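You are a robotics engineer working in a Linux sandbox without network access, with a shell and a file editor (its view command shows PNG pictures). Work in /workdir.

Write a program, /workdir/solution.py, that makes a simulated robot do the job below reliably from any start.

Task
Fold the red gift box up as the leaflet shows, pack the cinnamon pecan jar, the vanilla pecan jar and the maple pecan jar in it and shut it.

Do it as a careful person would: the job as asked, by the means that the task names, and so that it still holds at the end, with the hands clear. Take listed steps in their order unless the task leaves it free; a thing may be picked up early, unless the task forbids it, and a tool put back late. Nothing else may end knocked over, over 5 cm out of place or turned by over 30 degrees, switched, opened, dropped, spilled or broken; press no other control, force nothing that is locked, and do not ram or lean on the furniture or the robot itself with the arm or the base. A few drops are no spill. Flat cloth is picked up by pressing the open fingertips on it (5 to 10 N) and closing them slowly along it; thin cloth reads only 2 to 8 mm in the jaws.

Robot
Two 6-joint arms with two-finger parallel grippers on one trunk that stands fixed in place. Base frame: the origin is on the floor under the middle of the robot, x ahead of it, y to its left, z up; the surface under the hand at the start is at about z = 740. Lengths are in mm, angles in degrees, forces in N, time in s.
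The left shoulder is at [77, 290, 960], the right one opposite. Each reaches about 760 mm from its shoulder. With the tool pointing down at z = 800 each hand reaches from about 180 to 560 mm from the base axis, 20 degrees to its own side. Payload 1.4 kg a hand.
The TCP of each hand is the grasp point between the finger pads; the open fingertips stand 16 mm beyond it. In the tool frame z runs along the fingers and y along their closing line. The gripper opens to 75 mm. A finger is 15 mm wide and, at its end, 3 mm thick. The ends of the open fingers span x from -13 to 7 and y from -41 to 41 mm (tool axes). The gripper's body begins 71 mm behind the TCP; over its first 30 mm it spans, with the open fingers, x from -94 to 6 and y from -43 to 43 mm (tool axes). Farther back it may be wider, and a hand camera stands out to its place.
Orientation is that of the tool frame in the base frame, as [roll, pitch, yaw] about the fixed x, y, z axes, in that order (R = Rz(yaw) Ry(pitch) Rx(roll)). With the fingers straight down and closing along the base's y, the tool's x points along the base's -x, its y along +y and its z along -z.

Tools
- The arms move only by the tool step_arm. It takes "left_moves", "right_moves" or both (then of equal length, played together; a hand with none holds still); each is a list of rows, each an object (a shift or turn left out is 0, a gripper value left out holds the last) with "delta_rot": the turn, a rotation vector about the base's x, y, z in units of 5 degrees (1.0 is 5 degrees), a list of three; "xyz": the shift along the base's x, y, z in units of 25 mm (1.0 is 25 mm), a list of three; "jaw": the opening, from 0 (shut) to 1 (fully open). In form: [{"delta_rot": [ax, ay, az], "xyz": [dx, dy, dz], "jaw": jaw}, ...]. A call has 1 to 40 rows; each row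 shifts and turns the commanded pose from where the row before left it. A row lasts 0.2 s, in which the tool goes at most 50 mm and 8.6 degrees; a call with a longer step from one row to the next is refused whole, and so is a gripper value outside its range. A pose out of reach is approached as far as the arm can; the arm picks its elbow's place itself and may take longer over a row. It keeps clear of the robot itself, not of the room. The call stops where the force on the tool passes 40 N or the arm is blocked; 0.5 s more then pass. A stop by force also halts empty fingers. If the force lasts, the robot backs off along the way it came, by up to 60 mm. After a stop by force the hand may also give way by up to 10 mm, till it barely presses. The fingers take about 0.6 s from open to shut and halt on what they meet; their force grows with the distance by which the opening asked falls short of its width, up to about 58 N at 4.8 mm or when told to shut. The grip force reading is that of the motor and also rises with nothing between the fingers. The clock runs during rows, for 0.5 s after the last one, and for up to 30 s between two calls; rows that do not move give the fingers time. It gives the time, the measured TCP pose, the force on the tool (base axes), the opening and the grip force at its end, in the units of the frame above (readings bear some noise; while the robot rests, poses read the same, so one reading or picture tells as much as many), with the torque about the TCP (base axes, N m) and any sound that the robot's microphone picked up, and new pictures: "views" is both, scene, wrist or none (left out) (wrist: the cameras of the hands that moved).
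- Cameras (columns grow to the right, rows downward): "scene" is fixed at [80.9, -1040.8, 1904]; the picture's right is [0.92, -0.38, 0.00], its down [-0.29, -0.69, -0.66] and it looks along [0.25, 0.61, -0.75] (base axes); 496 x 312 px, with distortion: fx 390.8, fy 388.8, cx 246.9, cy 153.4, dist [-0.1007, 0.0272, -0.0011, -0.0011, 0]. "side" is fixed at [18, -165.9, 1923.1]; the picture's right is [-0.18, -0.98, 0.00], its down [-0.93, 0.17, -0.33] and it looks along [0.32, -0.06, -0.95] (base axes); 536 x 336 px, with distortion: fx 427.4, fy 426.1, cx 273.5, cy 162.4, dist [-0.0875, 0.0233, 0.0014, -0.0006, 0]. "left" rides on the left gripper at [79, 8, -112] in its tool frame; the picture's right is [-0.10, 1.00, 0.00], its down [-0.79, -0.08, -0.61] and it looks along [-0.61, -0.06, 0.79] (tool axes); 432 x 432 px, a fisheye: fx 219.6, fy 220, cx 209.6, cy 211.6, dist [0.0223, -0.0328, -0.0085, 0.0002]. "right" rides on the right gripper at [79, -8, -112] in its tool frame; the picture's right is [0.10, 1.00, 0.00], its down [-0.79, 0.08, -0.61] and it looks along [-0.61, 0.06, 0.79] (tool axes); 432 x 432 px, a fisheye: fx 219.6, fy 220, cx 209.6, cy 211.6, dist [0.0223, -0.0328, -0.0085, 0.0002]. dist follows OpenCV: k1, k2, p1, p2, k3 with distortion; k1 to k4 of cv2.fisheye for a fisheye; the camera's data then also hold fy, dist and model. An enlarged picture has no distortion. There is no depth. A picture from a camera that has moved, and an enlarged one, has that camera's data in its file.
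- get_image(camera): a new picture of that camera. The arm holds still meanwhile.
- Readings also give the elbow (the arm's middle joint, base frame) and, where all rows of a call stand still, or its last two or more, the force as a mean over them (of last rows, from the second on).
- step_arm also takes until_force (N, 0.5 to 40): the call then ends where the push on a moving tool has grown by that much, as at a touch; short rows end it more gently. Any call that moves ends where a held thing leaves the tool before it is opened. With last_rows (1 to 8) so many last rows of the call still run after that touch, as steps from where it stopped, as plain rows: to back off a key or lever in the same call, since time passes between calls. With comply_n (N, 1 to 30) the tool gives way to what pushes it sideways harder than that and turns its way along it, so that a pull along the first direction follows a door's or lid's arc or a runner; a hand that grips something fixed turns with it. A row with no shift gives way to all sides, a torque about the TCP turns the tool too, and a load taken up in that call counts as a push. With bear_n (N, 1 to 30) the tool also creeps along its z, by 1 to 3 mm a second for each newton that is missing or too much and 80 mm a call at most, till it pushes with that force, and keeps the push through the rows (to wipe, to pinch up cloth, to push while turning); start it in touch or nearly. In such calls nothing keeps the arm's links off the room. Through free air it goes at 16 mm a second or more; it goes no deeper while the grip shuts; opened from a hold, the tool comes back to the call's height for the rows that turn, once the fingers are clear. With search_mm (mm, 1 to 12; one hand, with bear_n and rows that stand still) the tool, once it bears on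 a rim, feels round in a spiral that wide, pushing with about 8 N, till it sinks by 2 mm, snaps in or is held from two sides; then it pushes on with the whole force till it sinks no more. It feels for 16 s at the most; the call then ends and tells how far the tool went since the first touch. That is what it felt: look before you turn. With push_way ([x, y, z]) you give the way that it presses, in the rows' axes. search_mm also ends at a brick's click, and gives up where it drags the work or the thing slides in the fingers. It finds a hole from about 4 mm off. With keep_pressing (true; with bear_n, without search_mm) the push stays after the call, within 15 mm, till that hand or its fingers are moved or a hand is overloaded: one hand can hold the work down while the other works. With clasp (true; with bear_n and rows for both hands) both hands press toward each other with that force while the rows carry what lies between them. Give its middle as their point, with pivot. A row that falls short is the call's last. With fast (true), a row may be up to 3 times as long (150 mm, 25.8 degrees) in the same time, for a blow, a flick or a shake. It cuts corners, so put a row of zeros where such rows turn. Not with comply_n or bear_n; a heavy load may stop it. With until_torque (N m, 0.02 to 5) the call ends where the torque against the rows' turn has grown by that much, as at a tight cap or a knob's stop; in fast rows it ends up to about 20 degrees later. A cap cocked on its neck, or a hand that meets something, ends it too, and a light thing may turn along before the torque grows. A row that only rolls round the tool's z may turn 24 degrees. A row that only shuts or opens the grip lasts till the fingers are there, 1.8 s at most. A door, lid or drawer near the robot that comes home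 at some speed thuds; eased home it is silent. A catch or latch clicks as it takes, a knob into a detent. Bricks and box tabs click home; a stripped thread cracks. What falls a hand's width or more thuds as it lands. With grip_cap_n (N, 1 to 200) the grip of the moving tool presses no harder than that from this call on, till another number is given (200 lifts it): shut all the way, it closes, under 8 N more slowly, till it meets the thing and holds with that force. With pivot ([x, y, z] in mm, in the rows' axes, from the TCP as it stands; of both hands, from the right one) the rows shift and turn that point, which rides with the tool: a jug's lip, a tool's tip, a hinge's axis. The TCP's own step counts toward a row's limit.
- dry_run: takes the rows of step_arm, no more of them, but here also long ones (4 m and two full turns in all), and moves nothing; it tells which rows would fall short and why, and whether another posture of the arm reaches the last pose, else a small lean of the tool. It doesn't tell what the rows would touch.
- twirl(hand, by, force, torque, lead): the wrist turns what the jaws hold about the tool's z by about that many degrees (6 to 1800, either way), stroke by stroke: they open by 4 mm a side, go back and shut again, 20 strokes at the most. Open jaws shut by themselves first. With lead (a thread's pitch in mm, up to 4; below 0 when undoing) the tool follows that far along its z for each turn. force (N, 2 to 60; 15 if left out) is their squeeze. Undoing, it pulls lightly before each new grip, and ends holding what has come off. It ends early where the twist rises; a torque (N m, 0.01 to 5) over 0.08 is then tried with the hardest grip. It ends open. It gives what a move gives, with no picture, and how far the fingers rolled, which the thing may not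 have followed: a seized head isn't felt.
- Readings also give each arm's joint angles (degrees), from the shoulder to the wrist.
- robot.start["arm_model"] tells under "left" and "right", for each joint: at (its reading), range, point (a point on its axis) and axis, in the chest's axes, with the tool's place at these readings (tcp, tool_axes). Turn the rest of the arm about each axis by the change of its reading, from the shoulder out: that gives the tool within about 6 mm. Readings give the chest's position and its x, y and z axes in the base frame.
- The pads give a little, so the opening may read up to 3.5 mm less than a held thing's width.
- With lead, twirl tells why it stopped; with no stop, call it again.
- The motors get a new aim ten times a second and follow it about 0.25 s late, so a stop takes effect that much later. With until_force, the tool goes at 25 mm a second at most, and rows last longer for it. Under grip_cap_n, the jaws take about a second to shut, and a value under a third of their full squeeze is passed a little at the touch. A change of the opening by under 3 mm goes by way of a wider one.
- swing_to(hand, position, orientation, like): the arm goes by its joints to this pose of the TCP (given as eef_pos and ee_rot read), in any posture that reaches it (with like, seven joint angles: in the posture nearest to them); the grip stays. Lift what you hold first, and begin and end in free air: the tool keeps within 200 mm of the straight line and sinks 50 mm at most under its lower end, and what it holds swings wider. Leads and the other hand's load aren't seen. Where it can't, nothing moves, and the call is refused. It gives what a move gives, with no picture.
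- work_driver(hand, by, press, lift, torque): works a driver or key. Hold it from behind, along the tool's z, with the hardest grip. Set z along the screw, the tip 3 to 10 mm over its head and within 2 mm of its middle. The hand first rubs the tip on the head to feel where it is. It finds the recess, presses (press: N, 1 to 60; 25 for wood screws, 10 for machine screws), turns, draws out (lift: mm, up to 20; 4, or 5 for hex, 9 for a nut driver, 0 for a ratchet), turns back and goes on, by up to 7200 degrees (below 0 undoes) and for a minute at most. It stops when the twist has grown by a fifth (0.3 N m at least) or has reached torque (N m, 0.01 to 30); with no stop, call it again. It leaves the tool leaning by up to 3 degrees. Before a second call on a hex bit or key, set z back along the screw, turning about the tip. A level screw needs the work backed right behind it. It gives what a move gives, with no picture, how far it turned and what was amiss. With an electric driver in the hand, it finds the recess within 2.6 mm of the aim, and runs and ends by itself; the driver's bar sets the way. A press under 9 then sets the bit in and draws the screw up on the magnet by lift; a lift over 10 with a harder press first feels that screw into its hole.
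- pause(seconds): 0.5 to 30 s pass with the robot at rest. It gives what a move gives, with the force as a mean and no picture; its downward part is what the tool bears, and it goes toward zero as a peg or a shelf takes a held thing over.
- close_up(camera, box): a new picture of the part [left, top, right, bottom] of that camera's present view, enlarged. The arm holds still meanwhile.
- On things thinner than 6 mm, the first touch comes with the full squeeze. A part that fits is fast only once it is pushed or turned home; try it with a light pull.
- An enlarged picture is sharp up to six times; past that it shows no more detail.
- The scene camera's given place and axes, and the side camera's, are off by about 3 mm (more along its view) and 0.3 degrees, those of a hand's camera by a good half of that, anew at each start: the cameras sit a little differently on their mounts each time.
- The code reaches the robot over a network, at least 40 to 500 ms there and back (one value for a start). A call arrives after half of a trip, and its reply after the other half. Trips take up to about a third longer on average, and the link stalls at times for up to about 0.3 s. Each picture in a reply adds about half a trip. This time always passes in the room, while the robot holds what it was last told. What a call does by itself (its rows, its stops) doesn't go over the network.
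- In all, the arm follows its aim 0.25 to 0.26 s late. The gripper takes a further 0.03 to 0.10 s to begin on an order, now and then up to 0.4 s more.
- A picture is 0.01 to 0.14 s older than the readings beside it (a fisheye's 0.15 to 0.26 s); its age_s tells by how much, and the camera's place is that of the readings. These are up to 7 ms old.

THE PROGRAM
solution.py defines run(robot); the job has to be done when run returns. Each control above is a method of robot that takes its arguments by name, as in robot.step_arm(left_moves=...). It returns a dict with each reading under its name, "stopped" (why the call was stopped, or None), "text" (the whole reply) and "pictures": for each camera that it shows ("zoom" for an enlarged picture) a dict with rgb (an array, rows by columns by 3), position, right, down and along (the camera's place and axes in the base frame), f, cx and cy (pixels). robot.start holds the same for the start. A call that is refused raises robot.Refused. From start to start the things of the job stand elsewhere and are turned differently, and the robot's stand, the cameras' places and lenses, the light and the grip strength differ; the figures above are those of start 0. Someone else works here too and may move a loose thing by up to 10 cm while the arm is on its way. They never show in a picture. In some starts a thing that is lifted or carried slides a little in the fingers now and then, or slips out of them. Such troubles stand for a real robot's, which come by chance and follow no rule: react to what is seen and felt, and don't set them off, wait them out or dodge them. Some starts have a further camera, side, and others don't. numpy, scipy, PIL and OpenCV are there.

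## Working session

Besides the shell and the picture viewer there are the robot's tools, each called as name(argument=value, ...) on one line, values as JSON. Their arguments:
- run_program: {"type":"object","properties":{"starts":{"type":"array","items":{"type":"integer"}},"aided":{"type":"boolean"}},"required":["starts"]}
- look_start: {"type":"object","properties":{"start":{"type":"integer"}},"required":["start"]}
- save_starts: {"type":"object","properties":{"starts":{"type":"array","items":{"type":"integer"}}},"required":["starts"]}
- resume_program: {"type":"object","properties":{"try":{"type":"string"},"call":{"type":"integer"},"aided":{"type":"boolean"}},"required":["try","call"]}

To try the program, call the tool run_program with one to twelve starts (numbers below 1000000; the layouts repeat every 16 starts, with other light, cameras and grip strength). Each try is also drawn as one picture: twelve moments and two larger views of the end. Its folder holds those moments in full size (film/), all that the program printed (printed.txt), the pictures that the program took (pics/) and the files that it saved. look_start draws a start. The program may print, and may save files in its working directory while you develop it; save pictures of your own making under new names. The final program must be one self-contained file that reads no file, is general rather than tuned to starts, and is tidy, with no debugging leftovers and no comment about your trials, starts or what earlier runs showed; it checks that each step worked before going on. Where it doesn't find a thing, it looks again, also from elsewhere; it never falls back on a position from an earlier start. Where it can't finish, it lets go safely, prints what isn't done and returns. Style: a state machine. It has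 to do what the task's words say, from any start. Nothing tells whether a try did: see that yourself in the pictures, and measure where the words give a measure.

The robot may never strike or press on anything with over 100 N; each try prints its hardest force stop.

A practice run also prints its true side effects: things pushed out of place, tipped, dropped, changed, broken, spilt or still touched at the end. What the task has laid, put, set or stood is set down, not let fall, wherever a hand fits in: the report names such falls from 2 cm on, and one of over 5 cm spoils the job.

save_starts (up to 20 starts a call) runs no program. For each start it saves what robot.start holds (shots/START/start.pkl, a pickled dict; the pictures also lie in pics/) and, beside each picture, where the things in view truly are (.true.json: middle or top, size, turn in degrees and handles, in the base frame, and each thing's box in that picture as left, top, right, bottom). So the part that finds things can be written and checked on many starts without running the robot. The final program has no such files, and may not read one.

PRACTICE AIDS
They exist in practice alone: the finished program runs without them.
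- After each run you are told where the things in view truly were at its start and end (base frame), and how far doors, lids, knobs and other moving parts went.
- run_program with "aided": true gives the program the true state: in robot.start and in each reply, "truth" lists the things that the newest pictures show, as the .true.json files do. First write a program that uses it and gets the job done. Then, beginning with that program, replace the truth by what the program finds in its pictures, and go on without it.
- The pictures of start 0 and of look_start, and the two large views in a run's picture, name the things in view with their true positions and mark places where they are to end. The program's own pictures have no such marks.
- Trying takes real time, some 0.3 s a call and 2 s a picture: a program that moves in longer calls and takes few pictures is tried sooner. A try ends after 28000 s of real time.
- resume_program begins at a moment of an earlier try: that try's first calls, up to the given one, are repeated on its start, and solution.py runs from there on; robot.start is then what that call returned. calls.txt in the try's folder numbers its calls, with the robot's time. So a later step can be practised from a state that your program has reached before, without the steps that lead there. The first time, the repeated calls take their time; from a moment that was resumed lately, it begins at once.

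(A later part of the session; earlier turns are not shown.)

```bash
cd /workdir && cat src/f_fold.py
```

```text
# ---------------------------------------------------------------- folding

MIDDLE = Place(425, 0, 0)
BLANK_EDGE = EDGE_POINT[::3]


def ear_place(work):
    """The place, nearer than the work place, at which the hands reach the back ears."""
    return Place(np.interp(abs(work.y), (20, 65), (360, 335)), work.y, 0)


def choose_work_place(table):
    """Where to lay the blank: near the middle, on the table, and with room for the hands at its sides."""
    def cost(place):
        stands = (place, ear_place(place))
        blank = min(table.clearance(stand.world(BLANK_EDGE)[:, :2]).min() for stand in stands)
        hands = table.clearance(stands[1].world([(x, y, 0) for x in (0, 50) for y in (238, -238)])[:, :2]).min()
        return place.y ** 2 + 20 * place.x + 100 * max(18 - blank, 0) ** 2 + 6 * max(70 - hands, 0) ** 2

    nearest = np.clip(table.front + 143, 400, 440)
    return min((Place(x, y, 0) for x in np.arange(nearest, 441, 10) for y in range(-130, 131, 5)), key=cost)


def plan_slide(table, box, target):
    """Poses that take the flat blank to the target past the things on the table."""
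    span = target.pose - box.pose

    def route(shares, detour):
        via = box.pose + span * shares + vec(0, detour, 0)
        return np.r_[np.linspace(box.pose, via, 9), np.linspace(via, target.pose, 9)[1:]]

    def cost(poses):
        edges = np.array([Place(*pose).world(BLANK_EDGE)[:, :2] for pose in poses])
        length = np.linalg.norm(np.diff(edges, axis=0), axis=-1).mean(1).sum()
        near_robot = np.maximum(150 - edges[..., 0].min(1), 0).mean()
        return length + 2 * near_robot + np.sqrt((np.maximum(16 - table.clearance(edges), 0) ** 4).sum())

    return min((route(shares, detour) for shares in itertools.product((0.5, 0, 1), repeat=3)
                for detour in (0, -40, 40)), key=cost)


def slide_blank(rig, poses):
    """Draws the blank along the poses with two fingertips, as far as it turns by 45 degrees."""
    poses = [pose for pose in poses if abs(pose[2] - poses[0][2]) <= 45]
    half_turn = (poses[-1][2] - poses[0][2]) / 2
    spread, out = (124, 0) if max(rig.box['outerL'], rig.box['outerR']) < 10 else (64, 8)
    paths = {}
    for hand in rig.hands:
        grip = vec(10, 0, 3) + rz(-rig.box.yaw - half_turn) @ vec(0, spread * hand.side, 0)
        spots = np.array([Place(*pose).world(grip) for pose in poses])
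        leans = np.interp(np.linalg.norm(spots[:, :2] - hand.foot, axis=1), (475, 550), (0, 18))
        paths[hand] = [goal(Place(*spot[:2], 0), hand, 3 * UP, out + lean, 4 + lean)._replace(push=7 * way - 10 * UP)
                       for spot, lean, way in zip(spots, leans, unit(np.diff(spots, axis=0, prepend=spots[:1])))]
    rig.approach({hand: path[0]._replace(position=path[0].position + 15 * UP, push=ZERO)
                  for hand, path in paths.items()}, 110)
    rig.land(rig.hands, 15, 10)
    rig.go({hand: [target._replace(position=target.position + hand.goal.position - path[0].position) for target in path]
            for hand, path in paths.items()}, step=15)
    tell(rig, 'slid')  #dev
    rig.shift(rig.hands, push=-10 * UP)
    rig.shift(rig.hands, 25 * UP, push=ZERO, step=10)
    rig.box = rig.box.moved(poses[-1])


def check_grip(hands, what):
    tell(hands, 'grip ' + what)  #dev
    if min(hand.opening for hand in hands) < 0.8:
        raise Trouble(f'the fingers missed the {what}')


class Hinge:
    """A crease that lies on the table and the panel on it, as one hand works on them."""

    def __init__(self, rig, hand, name, point, outward, length, width, aside=0):
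        self.box, self.hand, self.name, self.length, self.width, self.aside = rig.box, hand, name, length, width, aside
        self.point, self.outward = vec(*point, HALF_CARD), vec(*outward, 0)
        self.angle = self.box[name]
        self.bite = min((length * cos_sin(self.angle)[1] - 7.5) / cos_sin(55)[1], 18)

    def along(self, angle):
        cos, sin = cos_sin(angle)
        return cos * self.outward + sin * UP

    def goal(self, offset, angle, jaw=0, across=0, push=ZERO):
        """The fingertips at an offset from the crease, the fingers in line with a panel at that angle.

        across picks a point between the fingertips, toward the inner one.
        """
        point = self.point + offset
        if self.outward[0]:
            return goal(self.box, self.hand, point, self.aside, 90 - angle, -90, jaw, (0, across, 16), push)
        way = self.outward[1]
        return goal(self.box, self.hand, point, way * (90 - angle), self.aside, 0, jaw, (0, -way * across, 16), push)

    def held(self, angle, jaw=0, withdrawn=0):
        return self.goal((self.length - self.bite + withdrawn) * self.along(angle), angle, jaw)


def front_hinge(rig, aside):
    return Hinge(rig, rig.left if rig.box.y > 10 else rig.right, 'front', (-56.5, 40), (-1, 0), 65.2, 200, aside)


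def ear_hinge(rig, hand, aside, crossed=False):
    """The back ear on that hand's side; crossed, the other hand works on it."""
    worker, way = (rig.other(hand), -1) if crossed else (hand, 1)
    return Hinge(rig, worker, 'back_ear' + hand.tag, (82, 100 * way), (0, way), 52, 60, aside)


def side_hinge(rig, hand):
    return Hinge(rig, hand, 'inner' + hand.tag, (0, 174), (0, 1), 64.2, 107)


def pry(rig, hinges, height):
    """Pinches flat panels between their edge and their crease and rocks them up a little."""
    hands, length = [hinge.hand for hinge in hinges], hinges[0].length
    wide = min(length + 11, 75)
    rig.approach({hinge.hand: hinge.goal(hinge.outward * length / 2 + 10 * UP, 87.5, wide) for hinge in hinges}, height)
    above = {hand: hand.goal.position[2] for hand in hands}
    rig.land(hands, 10, 20)
    level = {hand: hand.goal.position[2] - above[hand] + 11.5 for hand in hands}
    note('level', list(level.values()))  #dev

    def play(steps, lift=0, **options):
        rig.go({hinge.hand: [hinge.goal((level[hinge.hand] + lift) * UP - hinge.outward * (gap - length) / 2, angle,
                                        gap if gap == wide else gap - 12, gap / 2, -press * UP)
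                             for angle, gap, press in steps] for hinge in hinges}, **options)

    for low, top, press in ((87.5, 118, 20), (89, 120, 14), (89, 120, 12)):
        play([(low, wide, 0.7 * press)] * 2 + [(low, length, press)] * 5, grip_cap_n=12)
        play([(angle, length, press) for angle in (89, 91, 93, 96, top)], turn=4)
        tell(hands, 'rocked')  #dev
        play([(top, wide, 8)] * 2)
    play([(100, wide, 0)], lift=30, grip_cap_n=200)
    rig.glance(hands, {hinge.name: 14 for hinge in hinges})


def clamp(rig, hinges):
    """Takes slightly raised panels by their edges and brings them up to 55 degrees."""
    ready, shut, lift = {}, {}, {}
    for hinge in hinges:
        def bitten(angle):
            return hinge.length * hinge.along(angle) - hinge.bite * hinge.along(55)

        tip = bitten(hinge.angle) - HALF_CARD * UP
        ready[hinge.hand] = hinge.goal(tip + hinge.outward * (5 + hinge.bite * cos_sin(55)[0]), 55, 30, -15)
        shut[hinge.hand] = [hinge.goal(tip, 55, jaw, -max(jaw, 20) / 2) for jaw in (30, 20, 20, 0)]
        lift[hinge.hand] = [hinge.goal(bitten(angle), 55, 0, -across)
                            for angle, across in np.linspace((hinge.angle, 6), (55, 0), 6)]
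    rig.approach(ready, 65)
    rig.go(shut, step=6, grip_cap_n=200)
    rig.go(lift)
    check_grip(list(ready), 'panel')


def bend_up(rig, hinge, top=106):
    """Bends a clamped panel to that angle, follows it back and lets go."""
    rest = rest_angle(top) + 4
    rig.go({hinge.hand: [hinge.held(angle) for angle in arc(55, top)]})
    tell([hinge.hand], 'bent')  #dev
    rig.go({hinge.hand: [hinge.held(angle) for angle in arc(top, rest)]
            + [hinge.held(rest, 30)] * 3 + [hinge.held(rest, 30, hinge.bite + 15)]})
    rig.watch({hinge.name: rest - 5})


def push_over(rig, hinges, top, last_force=0):
    """Presses standing panels over with the tips of the shut fingers, and lets them come back."""
    def touch(hinge, angle, load, gap=0):
        radius, normal = hinge.length - 11, hinge.along(angle + 90)
        force = crease_moment(hinge.width, angle) / radius + np.interp(angle, (125, 150), (0, last_force))
        offset = radius * hinge.along(angle) - 4.5 * normal - 3 * UP + gap * hinge.outward
        return hinge.goal(offset, 70, push=load * force * normal)

    rig.approach({hinge.hand: touch(hinge, hinge.angle, 0, 17) for hinge in hinges}, 85)
    rig.go({hinge.hand: [touch(hinge, angle, min(load, 1))
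                         for angle, load in np.linspace((hinge.angle, 0), (top, 1.9), 26)] for hinge in hinges})
    tell(rig, 'over')  #dev
    rig.go({hinge.hand: [touch(hinge, angle, load, 10 * (1 - load) ** 3)
                         for angle, load in np.linspace((top, 0.8), (rest_angle(top), 0), 8)] for hinge in hinges})
    rig.shift([hinge.hand for hinge in hinges], 35 * UP)


def twist_front_ears(rig, place):
    """Takes both front ears, carries the blank by them to the place and bends them far in, one by one."""
    box = rig.box

    def grip(hand, angle, jaw=0, at=place, tilt=0, lift=0):
        cos, sin = cos_sin(angle)
        point = vec(-56.5, 100, HALF_CARD + lift) + ry(box['front'] - 90) @ vec(36 * sin, 36 * cos, 38)
        return goal(at, hand, point, -tilt * cos, 90 - box['front'] + tilt * sin, min(90 - angle, 60), jaw)

    start = {hand: box['front_ear' + hand.tag] for hand in rig.hands}
    rig.approach({hand: grip(hand, start[hand], 60, box, lift=45) for hand in rig.hands}, 85)
    rig.shift(rig.hands, -45 * UP, step=20)
    rig.go({hand: [grip(hand, angle, jaw, box)
                   for angle, jaw in np.linspace((start[hand], 50), (max(start[hand], 30), 0), 6)]
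            for hand in rig.hands}, grip_cap_n=200)
    check_grip(rig.hands, 'front ears')
    rig.go({hand: [grip(hand, angle, 0, box) for angle in arc(max(start[hand], 30), 72)]
            + [grip(hand, 72)] for hand in rig.hands})
    rig.box = box.moved(place.pose)
    rig.shift(rig.hands, jaw=8)
    rig.go({hand: [grip(hand, 72, jaw, tilt=17) for jaw in (8, 8, 0)] for hand in rig.hands})
    check_grip(rig.hands, 'front ears')
    for hand in rig.hands:
        rig.go({hand: [grip(hand, angle, tilt=17) for angle in arc(72, 163)]})
        rig.go({hand: [grip(hand, angle, tilt=17) for angle in arc(163, 85)]})
    rig.shift(rig.hands, jaw=40)


def side_point(outer, curl, reach, proud=0):
    """The point of a side's inner wall at that reach from its crease, standing proud of its outer face."""
    def ray(angle):
        return vec(0, *cos_sin(angle))

    return (vec(0, 103.2, HALF_CARD) + 65 * ray(outer) + 6.9 * ray(outer + curl / 2)
            + reach * ray(outer + curl) + proud * ray(outer + curl - 90))


def bend_sides(rig, hinges):
    """Stands the clamped sides upright, follows them back and lets go."""
    def held(hinge, outer, curl, jaw=0, withdrawn=0):
        point = side_point(outer, curl, hinge.length - hinge.bite + withdrawn)
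        return goal(hinge.box, hinge.hand, point, 90 - outer - curl, jaw=jaw)

    rig.go({hinge.hand: [held(hinge, outer, max(55 - outer, 4)) for outer in range(0, 90, 8)] for hinge in hinges})
    tell(rig, 'sides up')  #dev
    rig.go({hinge.hand: [held(hinge, outer, 8) for outer in range(80, 45, -8)]
            + [held(hinge, 48, 8, 30)] * 3 + [held(hinge, 48, 8, 30, 35)] for hinge in hinges})


def carry(rig, hands, place):
    """Takes the box, which the hands hold, to the place."""
    box = rig.box
    rig.go({hand: [hand.goal._replace(position=place.world(box.local(hand.goal.position)),
                                      axes=place.axes @ box.axes.T @ hand.goal.axes)] for hand in hands}, 15, 4)
    rig.box = box.moved(place.pose)


def raise_back_wall(rig, place):
    """Stands the back wall up by its ears; ends at the place with the right hand holding the right ears."""
    left, right = rig.hands

    def ear(hand, wall, lean, jaw=0, withdrawn=0):
        point = vec(56.5, 100, 0) + ry(-wall) @ vec(40, 0, 28) + withdrawn * ry(-lean) @ UP
        return goal(rig.box, hand, point, back=lean, jaw=jaw)

    start = rig.box['back']
    rig.approach({right: ear(right, start, start + 15, 30, 40), left: ear(left, 55, 18, 30, 50)}, 125)
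    rig.go({right: [ear(right, start, start, 30)]})
    rig.shift([right], jaw=0, grip_cap_n=200)
    check_grip([right], 'right back ear')
    rig.go({right: [ear(right, angle, angle) for angle in arc(start, 57)]})
    rig.go({left: [ear(left, 55, 18, 30)]})
    rig.shift([left], jaw=0, grip_cap_n=200)
    check_grip([left], 'left back ear')
    carry(rig, rig.hands, place)
    rig.go({right: [ear(right, 57, 57, 30)] * 3
            + [ear(right, 57, 45, 30, 70), goal(rig.box, right, (-20, 110, 140), 0, 30)]})
    rig.go({left: [ear(left, angle, angle - 37) for angle in arc(55, 89)]})

    rig.go({right: [goal(rig.box, right, (-10, 110, 120), 0, 20, jaw=75)]})
    rig.box = rig.box.folded({'back': 89, **both(back_ear=90)})
    rig.glance(rig.hands, {})
    rig.travel({right: goal(rig.box, right, (1, 100, 22), 0, 30, jaw=24)}, 85)
    rig.settle([right])
    rig.shift([right], jaw=0, grip_cap_n=10)
    rig.shift([right], -8 * UP, push=-12 * UP, step=2)
    rig.shift([right], push=-4 * UP, grip_cap_n=200)
    check_grip([right], 'right ears')
    rig.shift([left], jaw=25)
    rig.shift([left], vec(-50, 0, 70))


def roll_side(rig, hand):
    """Stands a side up, rolls its inner wall over the ears and presses till the tabs click home."""
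    box, clicks = rig.box, rig.clicks
    outer, curl = box['outer' + hand.tag], box['top' + hand.tag] + box['inner' + hand.tag]

    def touch(outer, curl, gap=0):
        lean = min(np.clip(105 - outer - curl, 30, 50), np.interp(curl, (82, 162), (50, 0)))
        reach = np.interp(curl, (100, 140, 180), (45, 52, 44))
        point = side_point(outer, curl, reach, 1.5 + 3 * (outer + curl < 150)) + vec(20, gap, 0)
        if curl > 85:
            jaw = np.clip((104.2 - point[1]) / cos_sin(lean)[0], 9.5, 75)
        else:
            jaw = np.interp(outer + curl, (70, 140), (0, 60))
        return goal(box, hand, point, lean, 43, 0, jaw, (0, -jaw / 2, 16), -1.5 * (90 < curl < 150) * UP)

    def press(force):
        return goal(box, hand, (-36, 100, 72), 0, 46, 0, 9.5, PALM_EDGE, -0.7 * force * UP)

    def press_home():
        for force in range(8, 41, 6):
            rig.go({hand: [press(force)]}, step=2)
            probe(hand, 'press %d clicks %d' % (force, rig.clicks - clicks))  #dev
            if rig.clicks >= clicks + 2 or hand.force[2] > 28:
                break
        rig.go({hand: [press(0)]})

    rig.travel({hand: touch(outer, curl, gap=32)}, 135)
    rig.settle([hand])
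    curls = np.interp(range(7), (0, 3, 6), (curl, min(curl + 15, max(curl, 70)), max(curl, 70)))
    rig.go({hand: [touch(*angles) for angles in zip(np.linspace(outer, 90, 7), curls)] + [touch(90, max(curl, 90))]})
    probe(hand, 'stood')  #dev
    for start in (max(curl, 90), 140, 140, 140):
        rig.go({hand: [touch(90, angle) for angle in arc(start, 180, step=7)]})
        probe(hand, 'rolled')  #dev
        if hand.opening < 14:
            with contextlib.suppress(Trouble):
                press_home()
        if rig.clicks >= clicks + 2:
            return
    rig.go({hand: [touch(90, angle) for angle in arc(180, 90)] + [touch(50, 85, gap=32)]})
    raise Trouble('the tabs did not click home')


def wall_grip(box, hand, jaw, withdrawn=0):
    """The fingers astride a side wall near its front end."""
    return goal(box, hand, (-22 - withdrawn / 3, 100, 54 + withdrawn), 0, 47, 0, jaw)


def take_walls(rig, hands):
    rig.go({hand: [goal(rig.box, hand, (-80, 190, 160), 10, 20, -40, 36)] for hand in hands})
    rig.approach({hand: wall_grip(rig.box, hand, 36, 30) for hand in hands}, 100)
    rig.go({hand: [wall_grip(rig.box, hand, 36), wall_grip(rig.box, hand, 6)] for hand in hands}, grip_cap_n=200)


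def leave_walls(rig, hands):
    rig.shift(hands, jaw=26, push=ZERO)
    rig.shift(hands, vec(-30, 0, 80))
    rig.go({hand: [goal(rig.box, hand, (-70, 170, 170), 10, 20, -40, 36)] for hand in hands})
```

```bash
cd /workdir && cat src/g_jars.py src/h_lid.py
```

```text
# ---------------------------------------------------------------- handling the jars

GRASP_HEIGHT, PACK_LEAN = 27, 28
SLOTS = (-56, 0, 56)
BEAM_CORNER = vec(155, 430, 836)
CAMERA_CORNERS = np.array(list(itertools.product((70, 104), (-22, 22), (-140, -106))))
Grasp = namedtuple('Grasp', 'hand place lean')


def jar_goal(grasp, height, jaw):
    return goal(grasp.place, grasp.hand, height * UP, 0, grasp.lean, 0, jaw, ZERO)


def camera_clear(target, table, others):
    """Whether the hand's camera keeps off the robot's beam and the things on the table."""
    corners = target.position + CAMERA_CORNERS @ target.axes.T
    beyond_beam = np.maximum(np.abs(corners) - BEAM_CORNER, 0)
    low = corners[corners[:, 2] < TABLE + 55, :2]
    return np.linalg.norm(beyond_beam, axis=1).min() > 22 and (table.clearance(low, others) > 15).all()


def plan_grasp(rig, hand, spot, lean, table, others):
    """The heading from which the hand best takes or sets down a jar at that spot, or None."""
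    options, joints = [], hand.arm.home
    for heading in range(10, -111, -10):
        grasp = Grasp(hand, Place(*spot, hand.side * heading), lean)
        misses, slack = [], []
        for height in (90, GRASP_HEIGHT):
            joints, miss = hand.arm.inverse(*jar_goal(grasp, height, 75)[:2], joints)
            misses.append(miss)
            slack.append(np.abs(hand.arm.range - joints[:, None]).min())
        if max(misses) < 1 and min(slack) > 5 and camera_clear(jar_goal(grasp, GRASP_HEIGHT, 75), table, others):
            fingers = grasp.place.world([(x, y, 0) for x in (-20, 15) for y in (-45, 45)])[:, :2]
            bearing = np.degrees(np.arctan2(*(spot - hand.foot)[::-1]))
            room = min(table.clearance(fingers, others).min(), 25)
            options.append((room + 0.3 * min(*slack, 25) - 0.08 * abs(heading + 20 - hand.side * bearing), grasp))
    return next((grasp for _, grasp in sorted(options, key=lambda option: -option[0])
                 if rig.reaches(hand, [jar_goal(grasp, height, 75) for height in (110, GRASP_HEIGHT - 8)])), None)


def in_the_way(spots, poses):
    """Which jar spots the sliding blank, the folding hands or the standing lid would need."""
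    work = Place(*poses[-1])
    swept = np.concatenate([Place(*pose).world(BLANK_EDGE)[:, :2] for pose in [*poses[::2], poses[-1]]])
    brushed = np.array([np.linalg.norm(swept - spot, axis=1).min() < JAR_RADIUS + 20 for spot in spots])
    x, y = np.transpose(spots)
    beside = (abs(x - ear_place(work).x - 12) < 112) & (abs(y - work.y) < 350)
    return brushed | beside | (abs(y) < 225) | (abs(y - work.y) < 200)


def plan_parking(rig, hand, spot, table, others, poses):
    """How to take a jar and where to put it so that it is out of the way and can be packed from there."""
    spots = table.spots[::5, ::5][table.inland[::5, ::5] > JAR_RADIUS + 20]
    spots = spots[(hand.side * spots[:, 1] > 0) & (table.clearance(spots, others) > JAR_RADIUS + 35)]
    for margin in ((0, 0), (-12, 0), (12, 0), (0, -12 * hand.side)):
        spots = spots[~in_the_way(spots + margin, poses)]
    reach = np.linalg.norm(spots - hand.foot, axis=1)
    costs = (np.linalg.norm(spots - spot, axis=1) + 3 * np.maximum(abs(reach - 400) - 130, 0)
             + 4 * np.maximum(95 - table.clearance(spots, others), 0))
    for lean in (PACK_LEAN, 14, 0, 38, -14, 45, 49):
        take = plan_grasp(rig, hand, spot, lean, table, others)
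        for target in spots[np.argsort(costs)][:12] if take else ():
            put = plan_grasp(rig, hand, target, lean, table, others)
            if put and plan_grasp(rig, hand, target, PACK_LEAN, table, others):
                return take, put
    raise Trouble('there is no room to put a jar aside')


def check_jar(hand):
    tell([hand], 'jar')  #dev
    if hand.opening < 36:
        raise Trouble('the jar is not in the fingers')


def gate(box, hand, jaw):
    """The point beside the box by which a hand passes the standing lid."""
    return goal(box, hand, (-20, 255, 105), PACK_LEAN, 0, -90, jaw, ZERO)


def take_jar(rig, jar, grasp):
    """Comes down on the jar, looking for it on the way, and takes it."""
    hand, higher = grasp.hand, 2.3 * max(grasp.lean - PACK_LEAN, 0)
    rig.travel({hand: jar_goal(grasp, 95 + higher, 75)}, 90)
    for tolerance, height in ((25, 75 + higher), (7, 66)):
        rig.settle([hand])
        spot, view = grasp.place.pose[:2], rig.view(hand)
        lids = [lid for lid in find_lids(view, spot - 60, spot + 60, cell=1.0)
                if np.linalg.norm(lid.spot - spot) < tolerance]
        seen_jar(rig, jar, view, spot, lids)  #dev
        if not lids:
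            raise Trouble(f'the {jar} jar is not where it was')
        grasp = grasp._replace(place=Place(*max(lids, key=lambda lid: lid.score).spot, grasp.place.yaw))
        rig.go({hand: [jar_goal(grasp, height, 75)]}, step=20)
    rig.go({hand: [jar_goal(grasp, GRASP_HEIGHT, 75)]}, step=10)
    rig.settle([hand])
    rig.go({hand: [jar_goal(grasp, GRASP_HEIGHT, 0)]}, grip_cap_n=30)
    check_jar(hand)
    return grasp


def carry_jar(rig, hand, path):
    for target in path:
        rig.go({hand: [target]})
        check_jar(hand)


def set_jar_down(rig, hand, target, lift):
    rig.go({hand: [target]}, step=12)
    check_jar(hand)
    rig.shift([hand], jaw=58, grip_cap_n=200)
    rig.shift([hand], lift * UP, step=20)


def park_jar(rig, jar, take, put, table, others):
    take = take_jar(rig, jar, take)
    free_way = table.clearance(np.linspace(take.place.pose[:2], put.place.pose[:2], 20), others).min() > 55
    way = [take._replace(place=Place(*pose)) for pose in np.linspace(take.place.pose, put.place.pose, 12)]
    height = next((height for height in range(GRASP_HEIGHT + (16 if free_way else 58), 130, 10)
                   if all(camera_clear(jar_goal(grasp, height, 0), table, others) for grasp in way)), 130)
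    carry_jar(rig, take.hand, [jar_goal(take, height, 0), jar_goal(put, height, 0)])
    rig.settle([take.hand])
    set_jar_down(rig, take.hand, jar_goal(put, GRASP_HEIGHT - 2, 0), 70)


def pack_jar(rig, jar, grasp, slot):
    box, hand = rig.box, grasp.hand

    def over_slot(height):
        return goal(rig.box, hand, (2, hand.side * slot, height), PACK_LEAN, 0, -90, 0, ZERO)

    rig.go({hand: [gate(box, hand, 75)]})
    grasp = take_jar(rig, jar, grasp)
    carry_jar(rig, hand, [jar_goal(grasp, 90, 0), gate(box, hand, 0), over_slot(105)])
    rig.aim([hand])
    set_jar_down(rig, hand, over_slot(GRASP_HEIGHT + 1), 82)


# ---------------------------------------------------------------- the lid

LID_PLACE = Place(404, 18, 0)


def crease_wings(rig, place):
    """Clamps both wings of the standing lid, bends them in and takes the box to the place by them."""
    box = rig.box
    leaning = 98 - box['back']

    def grip(hand, wing, lid, jaw=0, withdrawn=0, at=place):
        name = 'wing' + hand.tag
        lean = frames({'back': box['back'], 'lid': max(lid, leaning * (1 - wing / 90)), name: wing})[name][0]
        tilt = np.interp(wing, (60, 95), (36, 30))
        axes = at.axes @ lean @ ry(90) @ rx(-tilt * hand.side) @ rz(-90 * hand.side) @ DOWN
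        point = panel_point(name, (196, 133 * hand.side, 0), back=box['back'], lid=lid, **{name: wing})
        return Goal(at.world(point) - (16 + withdrawn) * axes[:, 2], axes, jaw, ZERO)

    start = {hand: box['wing' + hand.tag] for hand in rig.hands}
    rig.approach({hand: grip(hand, start[hand], box['lid'], 40, 30, box) for hand in rig.hands}, 150)
    rig.go({hand: [grip(hand, start[hand], lid, jaw, 0, box)
                   for lid, jaw in ((box['lid'], 40), (box['lid'], 20), (box['lid'], 12), (leaning, 12), (leaning, 0))]
            for hand in rig.hands}, grip_cap_n=200)
    check_grip(rig.hands, 'wings')
    rig.go({hand: [grip(hand, wing, np.interp(wing, (0, 50), (leaning, 7)))
                   for wing in [*np.linspace(start[hand], 100, 13), 80, 60]]
            + [grip(hand, 56, 4, 30)] * 3 + [grip(hand, 56, 4, 30, 35)] for hand in rig.hands})
    rig.box = box.moved(place.pose)


def squeeze_wings(rig):
    """Pushes the open fingers over the wings' creases and squeezes the wings flat against the lid."""
    box = rig.box

    def fork(hand, y, jaw, gap, force=0):
        point = panel_point('lid', (188, y, -HALF_CARD - gap), back=box['back'], lid=box['lid'])
        return goal(box, hand, point, 57, 0, -90, jaw, (0, max(jaw, 12) / 2, 16), vec(0, -force, 0))

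    def play(*steps, **options):
        rig.go({hand: [fork(hand, *step) for step in steps] for hand in rig.hands}, **options)

    play((165, 36, 9), (145, 36, 9))
    rig.aim(rig.hands)
    play((115, 36, 9), (92, 42, 7, 4), (70, 40, 0, 4), step=10)
    play((65, 30, 0, 2), (62, 20, 0, 1), *[(62, 8, 0)] * 3)
    tell(rig, 'squeezed')  #dev
    play((64, 25, 0), (75, 40, 2), (100, 44, 5), (160, 44, 5))


def crease_flap(rig, top=110):
    """Bends the tuck flap over with the left hand while the right one holds the box."""
    hand, holder = rig.left, rig.right
    take_walls(rig, [holder])
    box = rig.box
    back, lid, rest = box['back'], box['lid'], rest_angle(top)
    first = max(104 - back - lid, box['flap'])

    def grip(lid, flap, jaw=0, withdrawn=0, aside=0, load=0):
        lean = frames({'back': back, 'lid': lid, 'flap': max(flap, first)})['flap'][0]
        axes = box.axes @ lean @ ry(90) @ rx(-np.interp(flap, (20, 70), (30, 18))) @ rz(-90) @ DOWN
        point = panel_point('flap', (270, 47 + aside, 0), back=back, lid=lid, flap=flap)
        cos, sin = cos_sin(back + lid)
        return Goal(box.world(point) - (16 + withdrawn) * axes[:, 2], axes, jaw, load * box.axes @ vec(sin, 0, -cos))

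    rig.go({hand: [grip(lid, box['flap'], 44, 35, 100), grip(lid, box['flap'], 44, 35)]})
    rig.aim([hand])
    rig.go({hand: [grip(lid, box['flap'], 44), grip(lid, box['flap'], 20), grip(lid, first, 10), grip(lid, first)]},
           grip_cap_n=200)
    check_grip([hand], 'tuck flap')
    laid_back = 170 - back - top
    rig.go({hand: [grip(np.interp(flap, (first, 60, top), (lid, 0, laid_back)), flap, load=flap / 60)
                   for flap in np.linspace(first, top, 12)]})
    tell(rig, 'flap top', hand)  #dev
    returning = zip(np.linspace(laid_back, 14, 6), np.interp(range(6), (0, 4), (top, rest + 3)))
    rig.go({hand: [grip(*angles) for angles in returning] + [grip(8, rest, 30)] * 3
            + [grip(8, rest, 30, 35), grip(8, rest - 30, 30, 45, 130)]})
    leave_walls(rig, [holder])


def step_aside(rig, hand):
    rig.go({hand: [goal(MIDDLE, hand, (-60, 330, 200), 15, 0, -70)]})


def lid_spot(box, lid):
    return panel_point('lid', (188, 0, -HALF_CARD), back=box['back'], lid=lid)


def press_lid(rig, hand, start):
    """Presses the lid home with the rear one of the open fingers."""
    box = rig.box

    def press(lid, force):
        return goal(box, hand, lid_spot(box, lid), 10, 5, -90, 75, (0, 37.5, 16), -force * UP)

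    rig.go({hand: [press(start, 2)] * 2})
    tell([hand], 'flap free', hand)  #dev
    rig.go({hand: [press(lid, 4) for lid in arc(start, 180 - box['back'], step=5)]})
    rig.go({hand: [hand.goal] * 15})
    tell([hand], 'pressed', hand)  #dev
    rig.shift([hand], 160 * UP, push=ZERO)


def tuck(rig, hand, bend):
    """Pushes the open fingers over the flap's crease till it has that bend, and lowers it into the box."""
    box = rig.box
    back, lid, flap = box['back'], box['lid'], box['flap']

    def fork(lid, flap, gap=0):
        proud = HALF_CARD + gap + 3 * (lid + flap < 90)
        front = panel_point('flap', (275, 0, -proud), back=back, lid=lid, flap=flap)
        span = lid_spot(box, lid) - front
        jaw = min(np.linalg.norm(span), 54)
        lean = max(np.degrees(np.arctan2(span[2], span[0])), np.interp(flap, (0, 70), (18, 4)))
        cos, sin = cos_sin(180 - back - lid - flap)
        load = crease_moment(175, flap) / 50 * np.interp(flap, (80, 100), (1, 0))
        return goal(box, hand, front, np.interp(lid + flap, (80, 170), (28, 12)), lean, -90, jaw, (0, -jaw / 2, 16),
                    -load * vec(sin, 0, cos))

    ready = fork(lid, flap, 15)._replace(push=ZERO)
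    rig.go({hand: [ready._replace(position=ready.position + offset)
                   for offset in (box.axes @ vec(-30, 190 * hand.side, 10), 12 * UP, ZERO)]})
    rig.aim([hand])
    rig.go({hand: [fork(*angles) for angles in np.linspace((lid, flap), (lid + 6, 95), 7)[1:]]})
    rig.go({hand: [fork(lid + 6, angle) for angle in (98, bend, bend)]})
    rig.settle([hand])
    tell([hand], 'forked', hand)  #dev
    entered = 160 - back
    stops = np.linspace(lid + 6, entered - 15, 4)
    for angles in zip(stops, stops[1:]):
        rig.go({hand: [fork(angle, bend) for angle in arc(*angles)]})
        rig.settle([hand])
        tell([hand], 'lowering', hand)  #dev
    rig.go({hand: [fork(angle, bend) for angle in arc(entered - 15, entered, step=5)]})
    press_lid(rig, hand, entered)
```

```bash
cd /workdir && for s in 0 8 11 12; do echo "=== $s"; grep -B4 -A2 'out of reach' runs/076_start$s/log.txt | cut -c1-260 | head -40; done
```

```text
=== 0
   > 330 stopped in row 1 (left hand): the held thing left the tool; the commanded pose is now the measured one
   > 331 heard: click, click
  335 press 38 clicks 2 outerL=90 topL=83 innerL=97 @419,-4,-1,0 | L 17,100,3 e -14,0,-13 F 2,-2,32 o9.7
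   > 337 left hand OOR: row 1 (row 1: the arm can't take that pose from this posture; short by 0.0 mm and 3.0 degrees)
  !! locking the left wall: out of reach
# 337 lock_left t=438 real=540
  340 trouble | L 28,96,18 e 0,0,0 F 0,0,1 o26.4 | R 8,-95,21 e 0,0,0 F -2,-2,-1 o26.4
=== 8
  499 aim  err -3,9,0 L217/0.90(-1,2,0) 
  502 grip tuck flap | L 64,48,212 e -2,1,-1 F 0,0,3 o2.9
  504 flap top | L 85,47,168 e 2,0,0 F -3,-1,4 o2.8 | R -19,-100,56 e 3,0,2 F 1,1,1 o8.8 flap=105 lid=-18 front=87 topL=80
   > 505 left hand OOR: row 6 (row 6: the arm would meet the other arm; short by 14.0 mm and 5.0 degrees)
  !! shutting the lid: out of reach
# 505 shut_lid t=662 real=760
  508 trouble | L 34,48,194 e 0,0,0 F 3,-1,0 o2.8 | R -19,-100,56 e 3,0,2 F 0,0,0 o8.8
  515 look 407,27,-3 err -3,9,1 L297/0.94(0,-1,1) R287/0.94(-1,1,0) lid=4 flap=52/54
   > 517 left hand OOR: row 9 (row 9: joint 4 at its end (1 is at the shoulder); short by 22.0 mm and 0.0 degrees)
  !! shutting the lid: out of reach
# 517 shut_lid t=676 real=773
  520 trouble | L 114,13,245 e 0,0,0 F -3,0,-1 o53.8 | R -20,-358,201 e 1,1,1 F -3,0,-1 o0.0
--
  562 pressed | L -4,7,73 e 33,7,8 F 2,4,25 o75.0 lid=45 flap=88 back=82 front=86 topL=79
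  566 look 345,30,4 err -5,10,0 L257/0.96(0,0,1) R247/0.97(1,0,0) lid=23/24 flap=54/54 topR=85/78
# 566 shut_lid t=723 real=831
   > 568 left hand OOR: row 8 (row 8: the arm would meet the robot's body; short by 15.0 mm and 0.0 degrees)
  !! shutting the lid: out of reach
# 568 shut_lid t=728 real=834
  571 trouble | L -48,104,89 e 0,0,0 F 0,0,1 o35.9 | R -23,-92,81 e 0,0,0 F -1,0,3 o35.9
--
  578 look 344,30,4 err -6,10,0 L292/0.94(0,-2,-2) R247/0.98(0,1,0) lid=20/18 flap=54/54 topL=86/80
  582 aim  err -6,10,0 L195/0.99(-2,5,0) R197/0.94(2,-2,0) 
   > 584 left hand OOR: row 1 (row 1: the arm would meet the robot's body; short by 11.0 mm and 1.0 degrees)
   > 584 right hand OOR: row 1 (row 1: the arm would meet the robot's body; short by 6.0 mm and 1.0 degrees)
  !! shutting the lid: out of reach
# 584 shut_lid t=744 real=851
  587 trouble | L -34,101,97 e 0,0,0 F -1,1,2 o36.4 | R -25,-97,79 e 0,0,0 F 3,1,-1 o36.0
--
  594 look 344,31,4 err -6,11,0 L291/0.94(1,-3,0) R236/0.98(-1,2,0) lid=21/18 flap=49/50 topL=86/80
  598 aim  err -9,9,0 L184/0.99(-2,2,0) R156/0.95(0,-4,-1) 
   > 601 left hand OOR: row 1 (row 1: the arm would meet the robot's body; short by 13.0 mm and 0.0 degrees)
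   > 601 right hand OOR: row 1 (row 1: the arm would meet the robot's body; short by 5.0 mm and 0.0 degrees)
  !! shutting the lid: out of reach
# 601 shut_lid t=762 real=867
  604 trouble | L -31,100,99 e 0,0,0 F 0,1,2 o36.0 | R -28,-100,76 e 0,0,0 F 1,0,-2 o36.3
  611 look 347,31,5 err -6,9,1 L290/0.93(1,-3,-1) R233/0.98(-1,3,1) lid=21/18 flap=52/52 topL=86/80
  615 aim  err -10,4,-1 L190/0.99(-3,-1,1) R165/0.95(-2,-7,0) 
   > 619 left hand OOR: row 1 (row 1: the arm would meet the robot's body; short by 13.0 mm and 0.0 degrees)
  !! shutting the lid: out of reach
=== 11
  141 aim  err -1,3,0 L156/0.99(1,2,-2) R185/0.97(2,-2,-3) 
  146 grip front ears | L -37,140,41 e 3,9,1 F 0,5,6 o2.4 | R -41,-140,40 e -1,-9,0 F -3,-4,2 o2.1
  149 grip front ears | L -25,113,40 e -1,2,-1 F 0,1,-1 o2.3 | R -24,-114,41 e 0,-3,0 F 2,0,1 o2.2
   > 152 right hand OOR: row 13 (row 13: the arm would meet the other arm; short by 3.0 mm and 5.0 degrees)
  !! folding the front ears in: out of reach
# 152 front_ears t=221 real=264
  155 trouble | L -17,96,42 e 5,-7,2 F -1,-4,-1 o2.4 | R -42,-63,42 e 0,0,0 F 2,5,-2 o1.9
=== 12
# 546 fold_wings t=782 real=861
  549 aim  err 15,9,0 L229/0.93(1,1,-1) R184/0.79(0,0,2) 
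  554 grip wings | L 55,133,141 e 1,0,1 F 4,-1,0 o2.0 | R 55,-132,139 e 0,1,-1 F -1,0,0 o2.3
   > 555 left hand OOR: row 26 (row 26: the arm would meet the other arm; short by 3.0 mm and 3.0 degrees)
  !! folding the lid wings in: out of reach
# 555 fold_wings t=798 real=879
  558 trouble | L 3,105,145 e 0,0,0 F -1,3,2 o2.0 | R 1,-69,144 e 0,0,0 F 2,0,1 o2.0
--
  586 aim  err 14,9,0 L223/0.91(1,0,0) 
  589 grip tuck flap | L 64,46,213 e 1,-1,0 F 0,1,2 o1.8
  591 flap top | L 83,45,171 e 1,-2,3 F -5,5,4 o2.1 | R -20,-101,54 e 2,-1,0 F 2,-3,0 o9.0 flap=109 lid=-23 front=91 topL=83
   > 592 left hand OOR: row 6 (row 6: the arm would meet the other arm; short by 14.0 mm and 5.0 degrees)
  !! shutting the lid: out of reach
# 592 shut_lid t=851 real=934
  595 trouble | L 32,49,197 e 0,0,0 F 3,-2,0 o2.1 | R -20,-99,55 e 2,1,1 F -2,-1,0 o8.9
```

```bash
cd /workdir && for s in 0 2 4 5 6 8 12 13 14; do echo "=== $s"; grep -E ' (stood|rolled|press [0-9])' runs/076_start$s/log.txt | cut -c1-150; done
```

```text
=== 0
  298 stood outerL=90 topL=15 innerL=69 @415,-2,-1,0 | L 26,78,66 e 6,0,8 F -1,3,5 o59.0
  303 rolled outerL=90 topL=51 innerL=125 @415,-2,0,0 | L 23,96,26 e 3,-4,3 F 1,-1,0 o11.9
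  309 press 8 clicks 0 outerL=90 topL=60 innerL=120 @416,-1,-1,0 | L 21,101,16 e -9,1,0 F -6,1,20 o8.9
  314 press 14 clicks 0 outerL=90 topL=67 innerL=113 @416,-1,-1,0 | L 23,99,15 e -8,-1,-1 F -1,-2,18 o12.6
  319 press 20 clicks 0 outerL=90 topL=70 innerL=110 @416,-2,-1,0 | L 21,100,13 e -10,0,-3 F -4,1,23 o9.1
  324 press 26 clicks 0 outerL=90 topL=70 innerL=106 @416,-2,-1,0 | L 19,100,11 e -12,0,-5 F -2,3,24 o9.8
  329 press 32 clicks 0 outerL=90 topL=69 innerL=110 @416,-2,-1,0 | L 16,101,8 e -15,1,-8 F -2,2,25 o10.3
  335 press 38 clicks 2 outerL=90 topL=83 innerL=97 @419,-4,-1,0 | L 17,100,3 e -14,0,-13 F 2,-2,32 o9.7
  367 stood back=83 outerR=90 topR=42 innerR=46 @421,-1,0,0 | R 23,-77,63 e 3,2,4 F -2,-2,3 o59.3
  373 rolled front=85 outerR=90 topR=70 innerR=110 @421,0,0,0 | R 23,-96,25 e 3,4,2 F 2,2,0 o12.6
  378 press 8 clicks 2 front=85 back=84 outerR=90 topR=87 innerR=94 @421,-1,1,0 | R 15,-101,10 e -16,-1,-6 F -10,1,30 o9.5
=== 2
  329 stood outerL=90 topL=16 innerL=73 @418,2,-2,0 | L 25,79,62 e 5,0,4 F 0,3,4 o58.7
  336 rolled outerL=90 topL=57 innerL=121 @418,2,-1,0 | L 22,99,23 e 2,0,0 F 2,-1,0 o10.0
  342 press 8 clicks 0 outerL=90 topL=72 innerL=108 @419,2,-2,0 | L 25,101,15 e -6,1,-1 F -9,0,21 o9.1
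  347 press 14 clicks 2 outerL=90 topL=80 innerL=100 @419,2,-2,0 | L 24,101,14 e -6,1,-2 F -8,-1,20 o9.2
  372 stood outerR=90 topR=42 innerR=44 @423,6,0,0 | R 25,-77,64 e 5,1,6 F -1,-1,3 o58.7
  378 rolled front=91 outerR=90 topR=70 innerR=110 @422,5,0,0 | R 20,-98,24 e 0,1,2 F 1,2,1 o8.9
  383 press 8 clicks 0 front=91 outerR=90 topR=69 innerR=110 @424,6,1,0 | R 18,-100,13 e -13,0,-2 F -12,-3,32 o10.8
  390 rolled front=91 outerR=90 topR=78 innerR=102 @425,5,1,0 | R 10,-99,17 e -10,1,-5 F 0,3,0 o9.7
  395 press 8 clicks 2 front=91 outerR=90 topR=82 innerR=98 @427,6,2,0 | R 13,-99,11 e -18,1,-5 F -11,-1,29 o9.8
=== 4
  348 stood outerL=90 topL=12 innerL=73 @421,1,-3,0 | L 29,79,66 e 9,0,8 F 0,3,5 o58.8
  353 rolled outerL=90 topL=50 innerL=125 @420,1,-3,0 | L 27,97,26 e 7,-3,3 F 2,-1,3 o12.6
  358 press 8 clicks 0 outerL=90 topL=67 innerL=113 @420,1,-3,0 | L 29,99,17 e -2,-1,1 F -10,2,25 o10.1
  364 press 14 clicks 0 outerL=90 topL=69 innerL=111 @421,0,-3,0 | L 29,99,15 e -2,-1,-1 F -3,1,22 o9.6
  369 press 20 clicks 0 outerL=90 topL=70 innerL=110 @421,0,-3,0 | L 27,100,13 e -4,0,-3 F -2,-1,22 o9.6
  374 press 26 clicks 0 outerL=90 topL=70 innerL=110 @421,0,-3,0 | L 24,101,9 e -7,1,-7 F 0,1,25 o9.6
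  379 press 32 clicks 0 outerL=90 topL=70 innerL=109 @421,0,-3,0 | L 21,102,6 e -9,2,-10 F 4,-1,27 o9.6
  384 press 38 clicks 0 outerL=90 topL=71 innerL=109 @421,0,-3,0 | L 20,101,5 e -11,1,-11 F 6,-4,31 o9.6
  390 rolled outerL=90 topL=61 innerL=119 @420,0,-2,0 | L 19,99,20 e -1,-1,-3 F 0,-3,-2 o8.5
  395 press 8 clicks 2 outerL=90 topL=89 innerL=92 @421,0,-3,0 | L 22,100,12 e -9,0,-4 F -7,1,21 o9.4
  421 stood outerR=90 topR=26 innerR=66 @426,-1,1,0 | R 26,-76,61 e 6,3,2 F -2,-2,3 o58.7
  426 rolled front=88 outerR=90 topR=56 innerR=122 @425,-1,1,0 | R 23,-96,22 e 3,4,-1 F 1,2,-1 o9.7
  432 press 8 clicks 2 front=88 outerR=90 topR=83 innerR=97 @427,-1,2,0 | R 24,-97,15 e -7,3,-1 F -5,-1,21 o9.6
=== 5
  342 stood outerL=90 topL=40 innerL=48 @417,-3,0,0 | L 25,79,61 e 5,0,3 F -2,2,2 o59.0
  348 rolled outerL=90 topL=72 innerL=109 @419,-6,0,0 | L 25,96,26 e 5,-4,3 F 2,-2,2 o9.4
  353 press 8 clicks 2 outerL=90 topL=80 innerL=100 @419,-6,0,0 | L 26,97,15 e -4,-3,-1 F -5,1,18 o9.4
  377 stood outerR=90 topR=27 innerR=63 @417,-2,1,0 | R 24,-77,63 e 4,2,5 F -2,-2,5 o58.7
  383 rolled front=89 outerR=90 topR=59 innerR=120 @416,-3,0,0 | R 19,-98,22 e -1,2,0 F 3,2,0 o10.0
  389 press 8 clicks 2 front=89 outerR=90 topR=84 innerR=96 @417,-3,1,0 | R 21,-99,15 e -9,1,0 F -10,-1,28 o9.7
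=== 6
  314 stood outerL=90 topL=34 innerL=54 @420,-4,0,0 | L 25,78,62 e 5,0,4 F -2,4,5 o58.4
  319 rolled outerL=90 topL=56 innerL=123 @419,-6,-1,0 | L 22,95,24 e 2,-4,2 F 2,-4,1 o8.6
  325 press 8 clicks 0 outerL=90 topL=69 innerL=110 @421,-5,-1,0 | L 25,99,15 e -6,-1,-1 F -9,3,22 o9.8
  331 press 14 clicks 2 outerL=90 topL=83 innerL=98 @423,-5,-2,0 | L 25,98,13 e -5,-2,-3 F -5,1,23 o9.1
  356 stood outerR=90 topR=40 innerR=46 @425,0,0,0 | R 24,-77,64 e 4,2,6 F -2,-1,4 o58.9
  363 rolled front=87 outerR=90 topR=74 innerR=106 @424,-1,0,0 | R 19,-97,23 e -1,2,1 F 2,3,0 o9.6
  368 press 8 clicks 2 front=87 back=83 outerR=90 topR=85 innerR=96 @424,-1,0,0 | R 19,-99,13 e -12,1,-3 F -9,0,24 o9.9
=== 8
  324 stood outerL=90 topL=24 innerL=62 @419,-2,0,0 | L 26,78,63 e 6,-1,5 F -1,2,4 o59.5
  329 rolled outerL=90 topL=54 innerL=125 @418,-2,0,0 | L 23,96,23 e 3,-3,1 F 1,0,0 o12.3
  335 press 8 clicks 2 outerL=90 topL=82 innerL=99 @419,-2,-1,0 | L 26,99,13 e -5,-1,-3 F -9,1,18 o9.4
  360 stood outerR=90 topR=35 innerR=53 @431,-5,0,0 | R 23,-79,63 e 3,-1,5 F -2,-1,3 o58.7
  365 rolled outerR=90 topR=68 innerR=112 @431,-3,0,0 | R 23,-98,25 e 3,2,2 F 1,1,1 o9.4
  370 press 8 clicks 0 outerR=90 topR=73 innerR=107 @433,-3,2,0 | R 29,-99,18 e -2,1,2 F -6,0,14 o9.5
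  375 press 14 clicks 0 outerR=90 topR=77 innerR=103 @433,-3,2,0 | R 28,-99,17 e -2,1,1 F -5,-1,15 o9.5
  380 press 20 clicks 0 outerR=90 topR=80 innerR=100 @433,-3,2,0 | R 27,-100,15 e -4,0,-1 F -1,3,17 o9.5
  385 press 26 clicks 2 outerR=90 topR=80 innerR=100 @433,-3,2,0 | R 24,-99,13 e -7,1,-2 F 1,0,18 o9.5
=== 12
  364 stood outerL=90 topL=19 innerL=69 @410,-6,-1,0 | L 26,79,64 e 6,0,6 F -1,2,4 o58.2
  369 rolled outerL=90 topL=53 innerL=124 @411,-8,-2,0 | L 27,96,29 e 7,-3,6 F 0,0,2 o11.0
  374 press 8 clicks 0 outerL=90 topL=59 innerL=120 @411,-8,-2,0 | L 28,98,18 e -2,-2,2 F -4,1,16 o9.8
  380 press 14 clicks 0 outerL=90 topL=62 innerL=118 @411,-8,-2,0 | L 28,98,16 e -3,-2,1 F -7,1,21 o9.7
  385 press 20 clicks 0 outerL=90 topL=66 innerL=113 @411,-8,-2,0 | L 26,99,14 e -5,-1,-2 F -4,0,25 o9.5
  390 press 26 clicks 0 outerL=90 topL=69 innerL=111 @411,-8,-2,0 | L 23,100,11 e -8,0,-5 F -2,-2,25 o9.5
  395 press 32 clicks 0 outerL=90 topL=69 innerL=110 @411,-7,-2,0 | L 21,101,7 e -10,1,-9 F 0,-5,25 o9.5
  400 press 38 clicks 0 outerL=90 topL=70 innerL=110 @411,-7,-2,0 | L 19,101,5 e -11,1,-11 F 4,-4,28 o9.6
  406 rolled outerL=90 topL=60 innerL=119 @411,-8,-2,0 | L 21,98,21 e 1,-1,-1 F 1,-3,-1 o12.4
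  411 press 8 clicks 0 outerL=90 topL=70 innerL=109 @411,-8,-2,0 | L 22,99,14 e -9,-1,-2 F -11,2,29 o9.6
  417 rolled outerL=90 topL=61 innerL=119 @412,-8,-2,0 | L 20,98,20 e 0,-1,-2 F 1,-3,-2 o9.5
  422 press 8 clicks 2 outerL=90 topL=85 innerL=96 @413,-8,-3,0 | L 23,100,13 e -8,0,-3 F -10,0,23 o9.6
  446 stood outerR=90 topR=39 innerR=48 @417,-4,0,0 | R 23,-77,65 e 3,2,6 F 1,0,3 o58.3
  452 rolled front=91 outerR=90 topR=69 innerR=109 @416,-4,0,0 | R 22,-95,26 e 2,5,4 F 3,3,3 o9.2
  457 press 8 clicks 2 front=91 outerR=90 topR=89 innerR=92 @418,-4,1,0 | R 20,-97,13 e -11,3,-3 F -8,-2,27 o9.7
=== 13
  305 stood outerL=90 topL=32 innerL=53 @419,-7,-1,0 | L 24,79,65 e 4,1,7 F -1,4,4 o58.9
  310 rolled outerL=90 topL=54 innerL=124 @419,-9,-1,0 | L 23,98,25 e 3,-1,3 F 0,-3,-2 o8.5
  316 press 8 clicks 0 outerL=90 topL=61 innerL=119 @422,-9,-2,0 | L 27,100,17 e -4,0,1 F -6,1,18 o8.9
  321 press 14 clicks 0 outerL=90 topL=67 innerL=113 @422,-9,-2,0 | L 26,100,16 e -4,0,0 F -2,0,18 o8.9
  326 press 20 clicks 0 outerL=90 topL=69 innerL=111 @422,-9,-2,0 | L 25,101,14 e -5,1,-2 F -4,2,21 o8.9
  331 press 26 clicks 0 outerL=90 topL=70 innerL=110 @422,-9,-2,0 | L 22,102,11 e -8,2,-4 F -3,1,24 o8.9
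  336 press 32 clicks 0 outerL=90 topL=70 innerL=110 @422,-9,-2,0 | L 21,103,8 e -10,3,-7 F 0,1,23 o9.0
  341 press 38 clicks 0 outerL=90 topL=70 innerL=110 @422,-8,-2,0 | L 18,102,6 e -13,2,-10 F 8,-5,26 o9.1
  347 rolled outerL=90 topL=60 innerL=118 @421,-10,-1,0 | L 20,98,23 e 0,-2,0 F 1,-4,0 o9.0
  352 press 8 clicks 2 outerL=90 topL=80 innerL=100 @421,-10,-2,0 | L 23,99,13 e -8,-1,-3 F -8,1,20 o9.6
  376 stood outerR=90 topR=43 innerR=47 @419,-5,0,0 | R 23,-76,61 e 3,2,3 F -1,-1,5 o59.2
  381 rolled front=88 outerR=90 topR=69 innerR=110 @419,-2,1,0 | R 23,-95,24 e 3,5,1 F 0,3,2 o10.3
  388 press 8 clicks 2 front=88 outerR=90 topR=84 innerR=97 @421,-1,2,0 | R 28,-95,17 e -3,5,1 F -3,3,24 o9.5
=== 14
  317 stood outerL=90 topL=25 innerL=61 @420,1,0,0 | L 26,78,64 e 6,-1,6 F -2,3,3 o58.9
  322 rolled outerL=90 topL=54 innerL=122 @419,0,0,0 | L 23,95,25 e 3,-4,2 F 1,-2,0 o9.9
  328 press 8 clicks 0 outerL=90 topL=69 innerL=110 @420,0,0,0 | L 26,98,15 e -5,-2,-1 F -9,3,18 o9.8
  333 press 14 clicks 0 outerL=90 topL=70 innerL=109 @420,0,0,0 | L 25,98,14 e -5,-2,-2 F -6,4,25 o9.5
  338 press 20 clicks 0 outerL=90 topL=71 innerL=109 @420,0,0,0 | L 25,98,13 e -6,-2,-3 F -2,2,26 o9.5
  343 press 26 clicks 0 outerL=90 topL=71 innerL=109 @420,0,0,0 | L 22,100,10 e -9,0,-6 F -4,2,26 o9.5
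  348 press 32 clicks 0 outerL=90 topL=71 innerL=109 @420,0,0,0 | L 19,102,6 e -11,2,-10 F 0,-1,24 o9.8
  353 press 38 clicks 0 outerL=90 topL=71 innerL=109 @420,0,0,0 | L 18,101,5 e -13,1,-11 F 2,0,28 o9.8
  380 stood outerR=90 topR=39 innerR=48 @423,5,0,0 | R 22,-79,63 e 2,0,5 F 0,0,3 o59.1
  386 rolled outerR=90 topR=69 innerR=110 @425,8,0,0 | R 23,-95,26 e 3,5,4 F 1,2,4 o9.9
  392 press 8 clicks 2 front=91 outerR=90 topR=81 innerR=99 @425,8,1,0 | R 25,-97,15 e -6,3,-1 F -6,2,20 o9.1
```

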